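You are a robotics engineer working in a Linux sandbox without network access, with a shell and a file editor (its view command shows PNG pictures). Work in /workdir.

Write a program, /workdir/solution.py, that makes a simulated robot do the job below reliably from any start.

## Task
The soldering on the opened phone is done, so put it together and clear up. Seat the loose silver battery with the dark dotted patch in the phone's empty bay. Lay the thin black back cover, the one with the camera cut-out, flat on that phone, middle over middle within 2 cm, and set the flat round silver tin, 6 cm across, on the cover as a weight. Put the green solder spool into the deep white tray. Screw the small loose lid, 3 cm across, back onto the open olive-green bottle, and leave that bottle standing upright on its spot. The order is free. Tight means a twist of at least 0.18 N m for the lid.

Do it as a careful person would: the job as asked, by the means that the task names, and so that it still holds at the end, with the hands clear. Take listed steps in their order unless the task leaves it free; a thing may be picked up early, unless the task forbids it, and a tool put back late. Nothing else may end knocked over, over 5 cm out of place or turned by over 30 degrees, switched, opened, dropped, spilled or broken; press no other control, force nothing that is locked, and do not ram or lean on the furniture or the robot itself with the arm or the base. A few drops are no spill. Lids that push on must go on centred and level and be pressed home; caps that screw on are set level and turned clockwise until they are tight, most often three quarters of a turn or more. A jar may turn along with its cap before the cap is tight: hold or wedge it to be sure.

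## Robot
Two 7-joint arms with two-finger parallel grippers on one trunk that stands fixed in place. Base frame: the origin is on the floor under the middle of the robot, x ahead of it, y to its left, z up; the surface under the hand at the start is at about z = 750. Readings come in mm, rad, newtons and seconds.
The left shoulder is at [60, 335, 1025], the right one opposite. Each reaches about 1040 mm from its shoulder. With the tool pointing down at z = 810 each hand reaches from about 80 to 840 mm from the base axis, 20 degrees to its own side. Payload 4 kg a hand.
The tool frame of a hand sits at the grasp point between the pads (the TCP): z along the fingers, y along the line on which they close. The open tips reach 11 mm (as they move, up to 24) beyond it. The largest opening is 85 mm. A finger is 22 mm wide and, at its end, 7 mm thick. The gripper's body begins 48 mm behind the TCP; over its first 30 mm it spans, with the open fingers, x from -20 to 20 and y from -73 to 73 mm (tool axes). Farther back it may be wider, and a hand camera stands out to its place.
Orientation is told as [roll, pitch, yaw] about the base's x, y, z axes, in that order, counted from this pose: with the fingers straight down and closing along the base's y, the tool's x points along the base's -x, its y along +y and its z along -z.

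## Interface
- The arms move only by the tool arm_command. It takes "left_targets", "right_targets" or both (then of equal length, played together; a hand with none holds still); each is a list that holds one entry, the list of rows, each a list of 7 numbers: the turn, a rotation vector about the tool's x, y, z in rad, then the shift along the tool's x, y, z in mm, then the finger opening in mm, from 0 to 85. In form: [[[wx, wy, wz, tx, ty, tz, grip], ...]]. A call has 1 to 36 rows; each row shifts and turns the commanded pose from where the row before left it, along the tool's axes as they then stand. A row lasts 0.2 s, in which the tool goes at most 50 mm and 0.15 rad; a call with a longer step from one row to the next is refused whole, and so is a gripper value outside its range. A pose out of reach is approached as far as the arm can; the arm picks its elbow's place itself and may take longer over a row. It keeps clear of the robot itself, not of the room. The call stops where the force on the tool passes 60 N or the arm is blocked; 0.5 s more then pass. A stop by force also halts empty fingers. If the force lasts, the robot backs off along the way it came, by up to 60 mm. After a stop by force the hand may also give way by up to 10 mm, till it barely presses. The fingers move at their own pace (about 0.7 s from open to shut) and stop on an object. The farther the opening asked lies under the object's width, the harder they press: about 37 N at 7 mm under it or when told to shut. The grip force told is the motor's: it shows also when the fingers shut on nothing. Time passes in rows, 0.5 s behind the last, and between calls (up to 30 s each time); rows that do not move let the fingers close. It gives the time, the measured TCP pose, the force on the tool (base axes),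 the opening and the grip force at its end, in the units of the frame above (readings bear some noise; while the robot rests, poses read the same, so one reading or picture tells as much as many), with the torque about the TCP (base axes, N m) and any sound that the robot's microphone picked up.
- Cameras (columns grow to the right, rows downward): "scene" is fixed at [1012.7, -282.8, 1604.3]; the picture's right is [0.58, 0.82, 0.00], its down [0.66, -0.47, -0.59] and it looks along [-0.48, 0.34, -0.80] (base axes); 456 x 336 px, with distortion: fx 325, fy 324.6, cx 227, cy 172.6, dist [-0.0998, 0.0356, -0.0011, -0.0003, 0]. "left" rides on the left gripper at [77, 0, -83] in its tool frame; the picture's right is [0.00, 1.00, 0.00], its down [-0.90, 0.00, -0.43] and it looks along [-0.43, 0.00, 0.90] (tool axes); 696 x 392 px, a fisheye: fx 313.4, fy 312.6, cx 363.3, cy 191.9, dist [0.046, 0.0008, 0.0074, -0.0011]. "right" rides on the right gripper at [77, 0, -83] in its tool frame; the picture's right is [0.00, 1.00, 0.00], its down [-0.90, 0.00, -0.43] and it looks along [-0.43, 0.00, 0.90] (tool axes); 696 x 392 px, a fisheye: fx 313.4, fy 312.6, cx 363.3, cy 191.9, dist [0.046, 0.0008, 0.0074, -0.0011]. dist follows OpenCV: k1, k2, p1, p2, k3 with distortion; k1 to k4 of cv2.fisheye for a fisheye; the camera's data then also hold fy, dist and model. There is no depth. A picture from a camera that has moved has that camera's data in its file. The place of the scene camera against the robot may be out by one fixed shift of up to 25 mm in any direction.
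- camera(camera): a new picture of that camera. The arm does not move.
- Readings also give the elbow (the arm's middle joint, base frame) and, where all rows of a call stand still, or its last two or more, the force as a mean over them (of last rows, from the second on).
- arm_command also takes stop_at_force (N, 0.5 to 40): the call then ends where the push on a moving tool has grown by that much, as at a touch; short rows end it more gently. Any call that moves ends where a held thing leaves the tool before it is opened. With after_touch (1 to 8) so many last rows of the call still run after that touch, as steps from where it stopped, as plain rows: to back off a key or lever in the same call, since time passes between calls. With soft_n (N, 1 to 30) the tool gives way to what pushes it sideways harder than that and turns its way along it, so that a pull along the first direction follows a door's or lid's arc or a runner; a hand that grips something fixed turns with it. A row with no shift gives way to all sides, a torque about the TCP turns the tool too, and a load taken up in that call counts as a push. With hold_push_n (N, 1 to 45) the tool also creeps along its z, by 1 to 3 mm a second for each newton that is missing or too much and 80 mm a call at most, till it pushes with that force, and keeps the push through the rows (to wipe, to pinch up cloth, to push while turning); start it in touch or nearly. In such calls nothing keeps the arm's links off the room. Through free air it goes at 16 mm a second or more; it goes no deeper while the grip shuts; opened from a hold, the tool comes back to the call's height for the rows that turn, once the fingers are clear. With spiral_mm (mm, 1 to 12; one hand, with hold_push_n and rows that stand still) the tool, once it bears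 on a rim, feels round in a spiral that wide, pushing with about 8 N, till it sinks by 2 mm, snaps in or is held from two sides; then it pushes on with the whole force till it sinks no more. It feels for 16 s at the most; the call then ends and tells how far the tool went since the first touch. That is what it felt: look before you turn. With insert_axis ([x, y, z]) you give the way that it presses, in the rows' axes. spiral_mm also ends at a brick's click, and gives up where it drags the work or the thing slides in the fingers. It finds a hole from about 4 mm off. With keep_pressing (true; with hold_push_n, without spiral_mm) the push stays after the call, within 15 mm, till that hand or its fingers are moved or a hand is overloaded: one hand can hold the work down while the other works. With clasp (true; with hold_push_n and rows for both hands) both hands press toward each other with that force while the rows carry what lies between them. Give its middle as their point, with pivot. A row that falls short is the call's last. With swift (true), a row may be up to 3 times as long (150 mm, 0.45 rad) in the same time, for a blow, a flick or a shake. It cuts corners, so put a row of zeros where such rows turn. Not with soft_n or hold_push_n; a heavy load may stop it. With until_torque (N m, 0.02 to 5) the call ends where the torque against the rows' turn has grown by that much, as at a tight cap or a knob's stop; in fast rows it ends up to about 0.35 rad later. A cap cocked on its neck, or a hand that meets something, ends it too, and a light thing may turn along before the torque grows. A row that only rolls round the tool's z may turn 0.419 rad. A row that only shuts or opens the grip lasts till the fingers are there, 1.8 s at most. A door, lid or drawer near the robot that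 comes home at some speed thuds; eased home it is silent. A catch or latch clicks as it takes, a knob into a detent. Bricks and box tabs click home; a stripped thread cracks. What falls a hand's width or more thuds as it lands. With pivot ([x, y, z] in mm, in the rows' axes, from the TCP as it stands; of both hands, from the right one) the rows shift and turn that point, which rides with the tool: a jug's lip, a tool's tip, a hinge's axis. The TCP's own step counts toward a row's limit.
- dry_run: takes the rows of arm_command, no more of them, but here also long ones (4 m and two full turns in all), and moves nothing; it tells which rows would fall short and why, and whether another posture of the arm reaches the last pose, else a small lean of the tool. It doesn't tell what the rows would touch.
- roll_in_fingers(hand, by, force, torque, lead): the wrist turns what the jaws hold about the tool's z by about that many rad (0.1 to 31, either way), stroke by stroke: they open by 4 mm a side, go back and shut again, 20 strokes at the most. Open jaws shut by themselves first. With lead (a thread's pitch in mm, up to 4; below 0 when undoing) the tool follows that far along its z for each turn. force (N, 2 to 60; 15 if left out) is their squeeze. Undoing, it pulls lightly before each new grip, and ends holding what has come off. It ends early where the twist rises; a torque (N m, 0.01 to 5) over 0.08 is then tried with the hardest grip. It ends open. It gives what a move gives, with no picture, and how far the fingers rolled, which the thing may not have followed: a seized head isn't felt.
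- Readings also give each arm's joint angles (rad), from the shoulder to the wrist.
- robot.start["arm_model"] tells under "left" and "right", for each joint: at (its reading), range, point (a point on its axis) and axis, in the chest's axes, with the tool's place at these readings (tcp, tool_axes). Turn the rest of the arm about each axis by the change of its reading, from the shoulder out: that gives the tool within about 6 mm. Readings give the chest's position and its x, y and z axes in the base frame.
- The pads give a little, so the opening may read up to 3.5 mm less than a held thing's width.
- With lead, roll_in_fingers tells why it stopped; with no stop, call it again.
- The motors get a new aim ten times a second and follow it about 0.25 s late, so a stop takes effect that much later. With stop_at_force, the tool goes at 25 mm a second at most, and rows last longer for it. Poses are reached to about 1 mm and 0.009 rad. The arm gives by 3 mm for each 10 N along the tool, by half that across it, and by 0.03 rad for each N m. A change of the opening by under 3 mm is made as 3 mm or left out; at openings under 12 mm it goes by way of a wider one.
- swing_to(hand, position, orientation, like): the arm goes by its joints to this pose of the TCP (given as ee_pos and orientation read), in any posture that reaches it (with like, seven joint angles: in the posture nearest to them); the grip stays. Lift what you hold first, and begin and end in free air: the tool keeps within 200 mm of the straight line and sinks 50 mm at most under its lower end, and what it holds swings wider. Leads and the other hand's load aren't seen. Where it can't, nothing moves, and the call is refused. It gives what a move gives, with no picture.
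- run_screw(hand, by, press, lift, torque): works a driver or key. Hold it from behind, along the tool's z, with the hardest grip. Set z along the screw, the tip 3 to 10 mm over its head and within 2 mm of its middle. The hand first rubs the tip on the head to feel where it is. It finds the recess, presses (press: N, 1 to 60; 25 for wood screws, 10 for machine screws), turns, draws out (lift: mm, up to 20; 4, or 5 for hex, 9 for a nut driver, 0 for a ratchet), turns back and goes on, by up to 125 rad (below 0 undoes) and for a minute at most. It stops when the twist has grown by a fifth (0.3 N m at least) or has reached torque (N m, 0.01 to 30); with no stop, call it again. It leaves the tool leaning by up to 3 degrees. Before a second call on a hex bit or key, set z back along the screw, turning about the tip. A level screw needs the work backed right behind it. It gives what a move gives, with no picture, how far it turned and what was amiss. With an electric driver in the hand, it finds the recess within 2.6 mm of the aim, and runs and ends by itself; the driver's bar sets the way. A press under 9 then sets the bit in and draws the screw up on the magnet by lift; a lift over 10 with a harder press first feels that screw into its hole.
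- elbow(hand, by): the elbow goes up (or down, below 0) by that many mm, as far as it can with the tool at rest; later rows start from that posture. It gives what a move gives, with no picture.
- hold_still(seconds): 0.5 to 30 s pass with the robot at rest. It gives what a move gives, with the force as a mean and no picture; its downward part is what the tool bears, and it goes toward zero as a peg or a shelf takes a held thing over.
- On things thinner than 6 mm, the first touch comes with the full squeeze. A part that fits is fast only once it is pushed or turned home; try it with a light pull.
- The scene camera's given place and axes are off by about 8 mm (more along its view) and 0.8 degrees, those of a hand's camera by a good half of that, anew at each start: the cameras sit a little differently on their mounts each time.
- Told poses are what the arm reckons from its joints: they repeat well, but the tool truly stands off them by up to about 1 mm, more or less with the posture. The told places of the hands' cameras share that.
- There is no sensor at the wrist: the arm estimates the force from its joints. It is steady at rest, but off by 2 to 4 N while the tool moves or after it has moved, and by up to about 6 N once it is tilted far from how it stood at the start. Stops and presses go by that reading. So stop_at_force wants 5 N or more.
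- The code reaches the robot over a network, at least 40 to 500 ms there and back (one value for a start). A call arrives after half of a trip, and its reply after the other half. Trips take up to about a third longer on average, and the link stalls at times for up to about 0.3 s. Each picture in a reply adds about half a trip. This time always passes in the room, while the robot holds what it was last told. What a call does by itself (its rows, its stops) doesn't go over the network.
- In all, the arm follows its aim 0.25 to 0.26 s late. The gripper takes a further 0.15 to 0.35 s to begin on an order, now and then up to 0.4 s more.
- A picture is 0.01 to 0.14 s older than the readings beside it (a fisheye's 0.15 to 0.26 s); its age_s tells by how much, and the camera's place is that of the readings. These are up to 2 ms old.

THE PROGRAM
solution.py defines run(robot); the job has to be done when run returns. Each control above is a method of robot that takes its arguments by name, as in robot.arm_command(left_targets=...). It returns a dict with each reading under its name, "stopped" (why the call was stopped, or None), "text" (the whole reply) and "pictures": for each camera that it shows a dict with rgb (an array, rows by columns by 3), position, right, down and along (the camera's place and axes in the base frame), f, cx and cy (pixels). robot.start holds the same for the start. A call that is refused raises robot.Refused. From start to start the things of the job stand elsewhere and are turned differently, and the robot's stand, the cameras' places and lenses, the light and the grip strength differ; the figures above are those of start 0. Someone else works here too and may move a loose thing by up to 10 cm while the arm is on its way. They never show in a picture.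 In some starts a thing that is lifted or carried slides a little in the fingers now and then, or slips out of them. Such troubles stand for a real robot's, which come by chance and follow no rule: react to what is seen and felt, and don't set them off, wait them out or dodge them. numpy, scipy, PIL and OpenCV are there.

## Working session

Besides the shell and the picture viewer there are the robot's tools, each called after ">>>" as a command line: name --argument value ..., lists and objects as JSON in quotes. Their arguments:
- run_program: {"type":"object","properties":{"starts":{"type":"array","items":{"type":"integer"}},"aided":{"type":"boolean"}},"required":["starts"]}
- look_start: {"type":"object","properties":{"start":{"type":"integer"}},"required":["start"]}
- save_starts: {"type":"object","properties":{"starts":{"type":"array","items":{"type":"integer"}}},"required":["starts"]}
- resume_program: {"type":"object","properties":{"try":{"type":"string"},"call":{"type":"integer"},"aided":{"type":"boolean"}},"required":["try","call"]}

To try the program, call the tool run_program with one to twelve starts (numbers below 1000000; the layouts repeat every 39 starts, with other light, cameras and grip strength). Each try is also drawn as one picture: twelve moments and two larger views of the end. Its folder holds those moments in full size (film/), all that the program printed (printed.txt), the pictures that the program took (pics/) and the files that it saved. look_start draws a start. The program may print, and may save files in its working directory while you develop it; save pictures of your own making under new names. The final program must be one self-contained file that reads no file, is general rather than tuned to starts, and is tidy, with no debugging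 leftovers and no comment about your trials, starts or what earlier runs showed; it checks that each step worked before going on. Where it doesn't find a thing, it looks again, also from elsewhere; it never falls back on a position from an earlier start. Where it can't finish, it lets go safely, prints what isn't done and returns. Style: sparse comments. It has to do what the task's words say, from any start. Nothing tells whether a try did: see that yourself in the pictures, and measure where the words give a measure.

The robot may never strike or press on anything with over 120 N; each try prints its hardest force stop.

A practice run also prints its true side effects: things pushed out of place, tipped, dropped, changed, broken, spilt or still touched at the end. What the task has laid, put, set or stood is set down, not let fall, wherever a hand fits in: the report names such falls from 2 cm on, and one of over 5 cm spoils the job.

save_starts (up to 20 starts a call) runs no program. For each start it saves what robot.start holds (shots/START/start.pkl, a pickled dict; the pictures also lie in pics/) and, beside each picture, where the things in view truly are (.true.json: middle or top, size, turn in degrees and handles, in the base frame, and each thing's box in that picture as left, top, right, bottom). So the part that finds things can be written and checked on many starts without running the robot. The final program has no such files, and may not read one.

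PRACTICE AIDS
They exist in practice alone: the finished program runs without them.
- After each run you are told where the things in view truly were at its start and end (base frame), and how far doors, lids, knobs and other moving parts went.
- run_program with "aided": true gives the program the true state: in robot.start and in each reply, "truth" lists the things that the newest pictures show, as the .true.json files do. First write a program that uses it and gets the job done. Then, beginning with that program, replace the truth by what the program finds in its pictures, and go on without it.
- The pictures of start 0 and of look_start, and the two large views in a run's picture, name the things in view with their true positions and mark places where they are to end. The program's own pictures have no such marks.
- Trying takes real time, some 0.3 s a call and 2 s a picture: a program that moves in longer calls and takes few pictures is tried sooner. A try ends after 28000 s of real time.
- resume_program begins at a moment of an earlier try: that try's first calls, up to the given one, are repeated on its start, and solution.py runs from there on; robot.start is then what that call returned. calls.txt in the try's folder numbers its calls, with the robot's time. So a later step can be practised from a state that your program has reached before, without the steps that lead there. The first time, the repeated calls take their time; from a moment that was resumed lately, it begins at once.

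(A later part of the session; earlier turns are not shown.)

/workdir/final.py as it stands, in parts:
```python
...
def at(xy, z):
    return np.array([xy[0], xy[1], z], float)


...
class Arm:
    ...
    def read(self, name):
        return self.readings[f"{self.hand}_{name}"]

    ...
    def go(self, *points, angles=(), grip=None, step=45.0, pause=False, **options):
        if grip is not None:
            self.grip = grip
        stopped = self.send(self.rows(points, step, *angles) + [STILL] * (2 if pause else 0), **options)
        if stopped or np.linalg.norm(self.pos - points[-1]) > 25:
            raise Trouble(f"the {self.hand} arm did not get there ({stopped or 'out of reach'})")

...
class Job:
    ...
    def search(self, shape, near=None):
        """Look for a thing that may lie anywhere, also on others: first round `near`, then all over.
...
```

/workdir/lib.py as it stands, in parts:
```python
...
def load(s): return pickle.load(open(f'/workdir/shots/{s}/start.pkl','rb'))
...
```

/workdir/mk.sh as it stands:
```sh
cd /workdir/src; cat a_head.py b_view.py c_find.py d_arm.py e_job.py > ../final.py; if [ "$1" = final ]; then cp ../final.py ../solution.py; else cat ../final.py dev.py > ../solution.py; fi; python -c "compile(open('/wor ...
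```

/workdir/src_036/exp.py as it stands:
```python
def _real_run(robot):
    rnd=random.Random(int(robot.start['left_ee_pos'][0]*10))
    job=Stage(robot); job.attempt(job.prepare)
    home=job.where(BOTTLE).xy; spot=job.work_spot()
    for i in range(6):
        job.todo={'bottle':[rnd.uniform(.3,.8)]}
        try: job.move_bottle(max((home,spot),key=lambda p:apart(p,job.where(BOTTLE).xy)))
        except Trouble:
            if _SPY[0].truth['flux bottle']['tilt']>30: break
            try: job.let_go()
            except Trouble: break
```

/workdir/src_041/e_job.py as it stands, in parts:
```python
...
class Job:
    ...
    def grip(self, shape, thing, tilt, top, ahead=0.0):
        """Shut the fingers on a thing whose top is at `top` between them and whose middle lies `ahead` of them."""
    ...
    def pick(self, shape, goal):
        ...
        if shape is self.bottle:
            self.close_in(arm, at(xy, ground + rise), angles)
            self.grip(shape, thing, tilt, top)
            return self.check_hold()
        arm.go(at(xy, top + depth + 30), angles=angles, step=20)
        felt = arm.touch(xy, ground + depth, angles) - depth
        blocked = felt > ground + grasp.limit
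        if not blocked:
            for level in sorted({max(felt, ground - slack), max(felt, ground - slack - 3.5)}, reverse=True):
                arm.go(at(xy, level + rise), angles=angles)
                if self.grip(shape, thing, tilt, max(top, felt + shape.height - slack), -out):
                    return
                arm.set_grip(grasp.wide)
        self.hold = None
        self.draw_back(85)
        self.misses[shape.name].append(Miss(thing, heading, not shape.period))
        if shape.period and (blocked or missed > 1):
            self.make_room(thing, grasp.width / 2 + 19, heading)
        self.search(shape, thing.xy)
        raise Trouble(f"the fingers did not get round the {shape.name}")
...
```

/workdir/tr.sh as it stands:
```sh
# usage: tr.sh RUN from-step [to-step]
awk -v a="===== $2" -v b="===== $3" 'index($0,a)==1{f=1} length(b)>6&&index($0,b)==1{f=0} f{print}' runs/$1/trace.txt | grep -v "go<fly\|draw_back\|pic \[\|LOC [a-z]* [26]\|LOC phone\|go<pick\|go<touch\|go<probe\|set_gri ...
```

View /workdir/runs/041_start122/film.png

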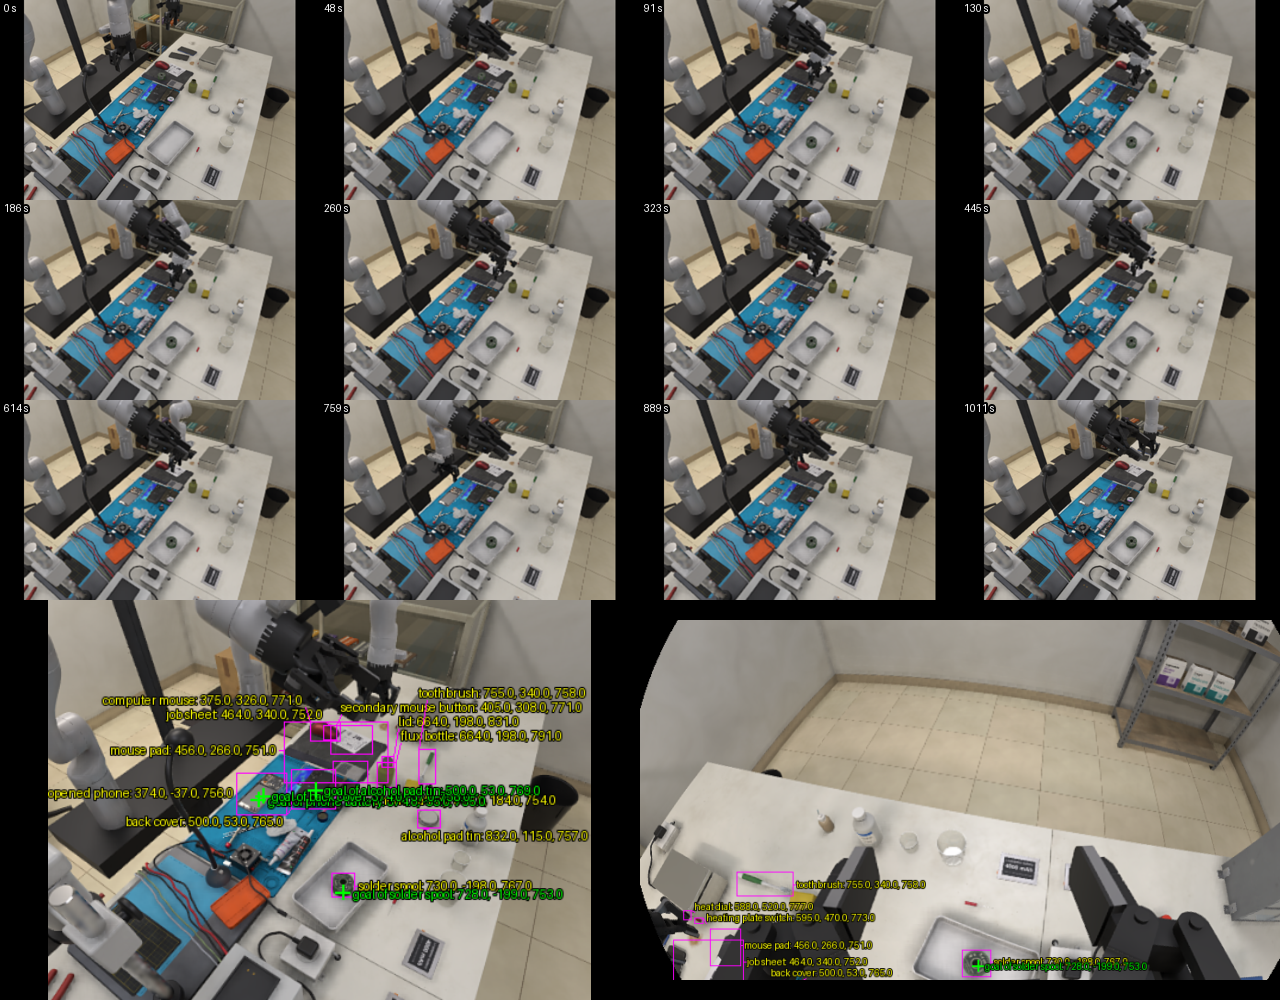

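```bash
cd /workdir && cat pv.py; grep -n "pic \[" runs/041_start122/trace.txt | sed -n 8,24p; ls runs/*start{5,44,83,122}/ -d 2>/dev/null
```

```text
import sys,pickle
from ds import *
def run_views(d):
    L=pickle.load(open(f'runs/{d}/log.pkl','rb')); m,w=pickle.load(open(f'runs/{d}/cal.pkl','rb')); rd={}; out={}
    for i,(n,k,r) in enumerate(L):
        rd={**rd,**{a:b for a,b in r.items() if a.startswith(('left_','right_'))}}
        if n=='camera' and k['camera']=='left':
            v=View(r['pictures']['left'],rd['left_finger_gap'],m,w); v.rd=rd; v.truth=r.get('truth',[]); out[i]=v
    return out
if __name__=='__main__':
    ims=[]
    for a in sys.argv[1:]:
        d,ids=a.split(':'); V=run_views(d)
        for i in ids.split(','): ims.append(u8(V[int(i)].image*200))
    sheet(ims,2,'v/a.png')
42:30   pic ['look_past', 'stow_spool']
51:38   pic ['check_place', 'stow_spool']
53:39   pic ['check_place', 'stow_spool']
59:43   pic ['visit', 'inspect_phone']
65:47   pic ['visit', 'pick']
79:60   pic ['look_round', 'search']
82:63   pic ['look_round', 'search']
93:67   pic ['visit', 'inspect_phone']
98:71   pic ['visit', 'pick']
116:88   pic ['look_round', 'search']
119:91   pic ['look_round', 'search']
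130:95   pic ['visit', 'inspect_phone']
135:99   pic ['visit', 'pick']
167:130   pic ['look_round', 'search']
170:133   pic ['look_round', 'search']
181:137   pic ['visit', 'inspect_phone']
186:141   pic ['visit', 'pick']
runs/005_start5/
runs/006_start5/
runs/041_start122/
```

```bash
cd /workdir && python pv.py 041_start122:47,60,63,141 && sh tr.sh 006_start5 seat_battery lay_cover | head -30; grep -l "" runs/*/trace.txt | wc -l; ls runs | awk -F_start '{print $2%39, $0}' | awk '$1==5'
```

```text
106
5 005_start5
5 006_start5
5 041_start122awk: fatal: cannot open file `runs/006_start5/trace.txt' for reading: No such file or directory
```

View /workdir/v/a.png

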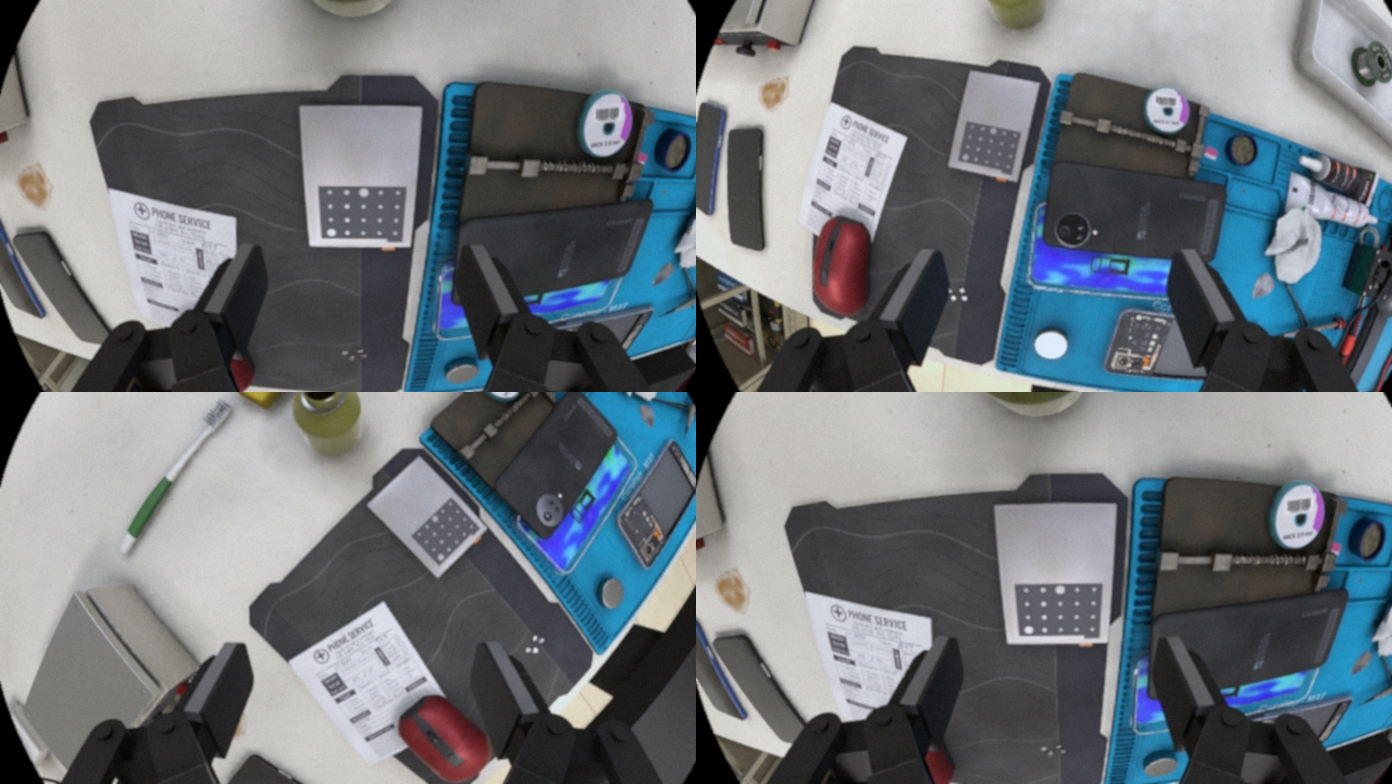

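```bash
cd /workdir && python - <<'E'
import glob,re,collections,json,numpy as np
cov=collections.defaultdict(list)
for t in sorted(glob.glob('runs/*/trace.txt')):
    s=open(t).read()
    if '===== return_bottle' in s and '===== stow_spool' in s:
        m=re.search(r'runs/(\d+)_start(\d+)',t); cov[int(m[2])%39].append(m[1])
print({k:cov.get(k) for k in range(39)})
for n in range(39):
    fs=glob.glob(f'shots/{n}/pics/*.true.json') or glob.glob(f'shots/{n}/*.true.json')
    T={}
    for f in fs:
        j=json.load(open(f))
        for t in (j if isinstance(j,list) else j.get('things',j.get('truth',[]))): T[t['name']]=t
    b,m=T.get('phone battery'),T.get('silicone repair mat')
    if b and m:
        y=np.radians(b['yaw']); R=np.array([[np.cos(y),-np.sin(y)],[np.sin(y),np.cos(y)]])
        side=min((b['centre'][:2]+R@[0,s*32.5])[1] for s in(-1,1))
        print(n,b['centre'],b['yaw'],'side clearance',round(side-m['centre'][1]-225,1),m.get('size'))
    else: print(n,len(fs),'?',bool(b),bool(m))
E
```

```text
{0: ['017', '021', '024', '038'], 1: ['021', '024', '038'], 2: ['021', '024', '038'], 3: ['021', '024', '041'], 4: ['026', '041'], 5: ['041'], 6: ['026', '027', '041'], 7: ['026', '027', '041'], 8: ['026', '041'], 9: ['026', '041'], 10: ['027', '041'], 11: ['027', '041'], 12: ['027', '041'], 13: ['027'], 14: ['027'], 15: ['027', '028'], 16: ['028'], 17: ['017', '028'], 18: ['028'], 19: ['028'], 20: ['028'], 21: ['017', '028'], 22: ['028'], 23: ['037'], 24: ['037'], 25: ['037'], 26: ['037'], 27: None, 28: ['037'], 29: ['026'], 30: ['037', '038'], 31: ['037'], 32: ['037'], 33: ['037'], 34: ['037', '038'], 35: ['037'], 36: ['038'], 37: ['038'], 38: ['038']}
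0 [564.0, 221.0, 754.0] -90.0 side clearance 73.0 [454.0, 298.0, 6.0]
1 3 ? True False
2 3 ? True False
3 [600.0, 230.0, 754.0] -90.0 side clearance 82.0 [454.0, 298.0, 6.0]
4 3 ? True False
5 [548.0, 194.0, 754.0] 0.0 side clearance 13.5 [454.0, 298.0, 6.0]
6 3 ? True False
7 3 ? True False
8 3 ? True False
9 3 ? True False
10 3 ? True False
11 3 ? True False
12 3 ? True False
13 [550.0, 230.0, 754.0] -90.0 side clearance 82.0 [454.0, 298.0, 6.0]
14 3 ? True False
15 3 ? True False
16 3 ? True False
17 3 ? True False
18 3 ? True False
19 3 ? True False
20 3 ? True False
21 3 ? True False
22 3 ? True False
23 3 ? True False
24 3 ? True False
25 3 ? True False
26 [600.0, 280.0, 754.0] -90.0 side clearance 82.0 [454.0, 298.0, 6.0]
27 3 ? True False
28 [600.0, 218.0, 754.0] 93.0 side clearance 68.3 [454.0, 298.0, 6.0]
29 3 ? True False
30 3 ? True False
31 3 ? True False
32 3 ? True False
33 3 ? True False
34 3 ? True False
35 [600.0, 280.0, 754.0] -90.0 side clearance 82.0 [454.0, 298.0, 6.0]
36 3 ? True False
37 3 ? True False
38 3 ? True False
```

```bash
cd /workdir && python - <<'E'
import glob,re,collections,json,numpy as np
for n in range(39):
    T={}
    for f in glob.glob(f'shots/{n}/pics/*.true.json'):
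        j=json.load(open(f))
        for t in (j if isinstance(j,list) else j.get('things',j.get('truth',[]))): T[t['name']]=t
    b,c=T.get('phone battery'),T.get('back cover')
    y=np.radians(b['yaw']); R=np.array([[np.cos(y),-np.sin(y)],[np.sin(y),np.cos(y)]])
    edge=round((c['centre'][1]-53)/50)*50+148 if c else np.nan
    side=min((b['centre'][:2]+R@[0,s*39.5])[1] for s in(-1,1))
    corner=min((b['centre'][:2]+R@[u*44.5,s*32.5])[1] for s in(-1,1) for u in (-1,1))
    print(n,b['centre'],b['yaw'],'finger',round(side-edge,1),'corner',round(corner-edge,1),'cover',c and (c['centre'],c['yaw']))
E
ls runs | grep "start\(27\|66\|105\)$"
```

```text
0 [564.0, 221.0, 754.0] -90.0 finger 73.0 corner 28.5 cover ([500.0, 53.0, 765.0], -85.0)
1 [539.0, 216.0, 754.0] -82.0 finger 62.5 corner 19.4 cover ([500.0, 53.0, 765.0], -85.0)
2 [547.0, 253.0, 754.0] 176.0 finger 15.6 corner 19.5 cover ([500.0, 103.0, 765.0], -85.0)
3 [600.0, 230.0, 754.0] -90.0 finger 82.0 corner 37.5 cover ([550.0, 53.0, 765.0], -85.0)
4 [600.0, 280.0, 754.0] -90.0 finger 82.0 corner 37.5 cover ([550.0, 103.0, 765.0], -85.0)
5 [548.0, 194.0, 754.0] 0.0 finger 6.5 corner 13.5 cover ([500.0, 53.0, 765.0], -85.0)
6 [599.0, 254.0, 754.0] -175.0 finger 16.7 corner 19.7 cover ([550.0, 103.0, 765.0], -85.0)
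7 [559.0, 267.0, 754.0] 144.0 finger 37.0 corner 16.6 cover ([550.0, 103.0, 765.0], -85.0)
8 [600.0, 230.0, 754.0] -90.0 finger 82.0 corner 37.5 cover ([550.0, 53.0, 765.0], -85.0)
9 [600.0, 180.0, 754.0] -90.0 finger 82.0 corner 37.5 cover ([550.0, 3.0, 765.0], -85.0)
10 [550.0, 280.0, 754.0] -90.0 finger 82.0 corner 37.5 cover ([500.0, 104.0, 765.0], -85.0)
11 [608.0, 219.0, 754.0] -16.0 finger 33.0 corner 27.5 cover ([550.0, 53.0, 765.0], -85.0)
12 [600.0, 230.0, 754.0] -90.0 finger 82.0 corner 37.5 cover ([550.0, 53.0, 765.0], -85.0)
13 [550.0, 230.0, 754.0] -90.0 finger 82.0 corner 37.5 cover ([500.0, 54.0, 765.0], -85.0)
14 [600.0, 230.0, 754.0] -90.0 finger 82.0 corner 37.5 cover ([550.0, 53.0, 765.0], -85.0)
15 [600.0, 230.0, 754.0] -90.0 finger 82.0 corner 37.5 cover ([550.0, 53.0, 765.0], -85.0)
16 [613.0, 217.0, 754.0] -116.0 finger 51.7 corner 14.8 cover ([550.0, 54.0, 765.0], -85.0)
17 [600.0, 230.0, 754.0] -90.0 finger 82.0 corner 37.5 cover ([550.0, 53.0, 765.0], -85.0)
18 [600.0, 230.0, 754.0] -90.0 finger 82.0 corner 37.5 cover ([550.0, 53.0, 765.0], -85.0)
19 [600.0, 230.0, 754.0] -90.0 finger 82.0 corner 37.5 cover ([550.0, 54.0, 765.0], -85.0)
20 [600.0, 230.0, 754.0] -90.0 finger 82.0 corner 37.5 cover ([550.0, 54.0, 765.0], -85.0)
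21 [660.0, 226.0, 754.0] -86.0 finger 75.2 corner 31.3 cover ([600.0, 53.0, 765.0], -85.0)
22 [575.0, 205.0, 754.0] 90.0 finger 57.0 corner 12.5 cover ([500.0, 53.0, 765.0], -85.0)
23 [565.0, 251.0, 754.0] -6.0 finger 13.7 corner 16.0 cover ([500.0, 103.0, 765.0], -85.0)
24 [662.0, 212.0, 754.0] -122.0 finger 43.1 corner 9.0 cover ([600.0, 53.0, 765.0], -85.0)
25 [650.0, 230.0, 754.0] -90.0 finger 82.0 corner 37.5 cover ([600.0, 53.0, 765.0], -85.0)
26 [600.0, 280.0, 754.0] -90.0 finger 82.0 corner 37.5 cover ([550.0, 103.0, 765.0], -85.0)
27 [633.0, 170.0, 754.0] -14.0 finger 33.7 corner 29.7 cover ([600.0, 4.0, 765.0], -85.0)
28 [600.0, 218.0, 754.0] 93.0 finger 67.9 corner 23.9 cover ([550.0, 53.0, 765.0], -85.0)
29 [550.0, 180.0, 754.0] -90.0 finger 82.0 corner 37.5 cover ([500.0, 3.0, 765.0], -85.0)
30 [624.0, 252.0, 754.0] 88.0 finger 52.6 corner 8.4 cover ([550.0, 103.0, 765.0], -85.0)
31 [572.0, 162.0, 754.0] 99.0 finger 57.8 corner 15.0 cover ([500.0, 4.0, 765.0], -85.0)
32 [600.0, 230.0, 754.0] -90.0 finger 82.0 corner 37.5 cover ([550.0, 53.0, 765.0], -85.0)
33 [600.0, 180.0, 754.0] -90.0 finger 82.0 corner 37.5 cover ([550.0, 4.0, 765.0], -85.0)
34 [545.0, 208.0, 754.0] 106.0 finger 49.1 corner 8.3 cover ([550.0, 53.0, 765.0], -85.0)
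35 [600.0, 280.0, 754.0] -90.0 finger 82.0 corner 37.5 cover ([550.0, 103.0, 765.0], -85.0)
36 [616.0, 221.0, 754.0] -71.0 finger 60.1 corner 20.3 cover ([550.0, 54.0, 765.0], -85.0)
37 [571.0, 260.0, 754.0] 16.0 finger 24.0 corner 18.5 cover ([550.0, 103.0, 765.0], -85.0)
38 [549.0, 214.0, 754.0] 109.0 finger 53.1 corner 13.3 cover ([550.0, 54.0, 765.0], -85.0)
015_start27
032_start27
```

```bash
cd /workdir && python - <<'E'
p='src/e_job.py'; s=open(p).read()
a='''            for level in sorted({max(felt, ground - slack), max(felt, ground - slack - 3.5)}, reverse=True):
                arm.go(at(xy, level + rise), angles=angles)
                if self.grip(shape, thing, tilt, max(top, felt + shape.height - slack), -out):
'''
b='''            # The second grip goes lower, so that a finger slides off any rim that it rests on.
            for level in sorted({max(felt, ground - slack), np.clip(felt, ground - slack - 3.5, ground)}, reverse=True):
                arm.go(at(xy, level + rise), angles=angles)
                if self.grip(shape, thing, tilt, max(top, level + shape.height - slack), -out):
'''
assert a in s; open(p,'w').write(s.replace(a,b))
E
cat src/exp.py; sed -n 38,46p runs/041_start122/calls.txt | cut -c1-120
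```

```text
def _real_run(robot):
    job=Job(robot); job.left.set_grip(85); job.left.go(at(job.left.pos,HIGH+40)); job.attempt(job.prepare)
    job.inspect_phone(); job.search(COVER,np.array([514.,80]))
    print(job.attempt(job.lay_cover))
38 75.9 s camera
39 76.3 s camera
40 77.7 s arm_command
41 80.4 s arm_command
42 81.8 s arm_command
43 81.9 s camera
44 84.7 s arm_command
45 87.9 s arm_command
46 89.4 s arm_command
```

```bash
cd /workdir && sh mk.sh
```

```text
1307 ../final.py
```

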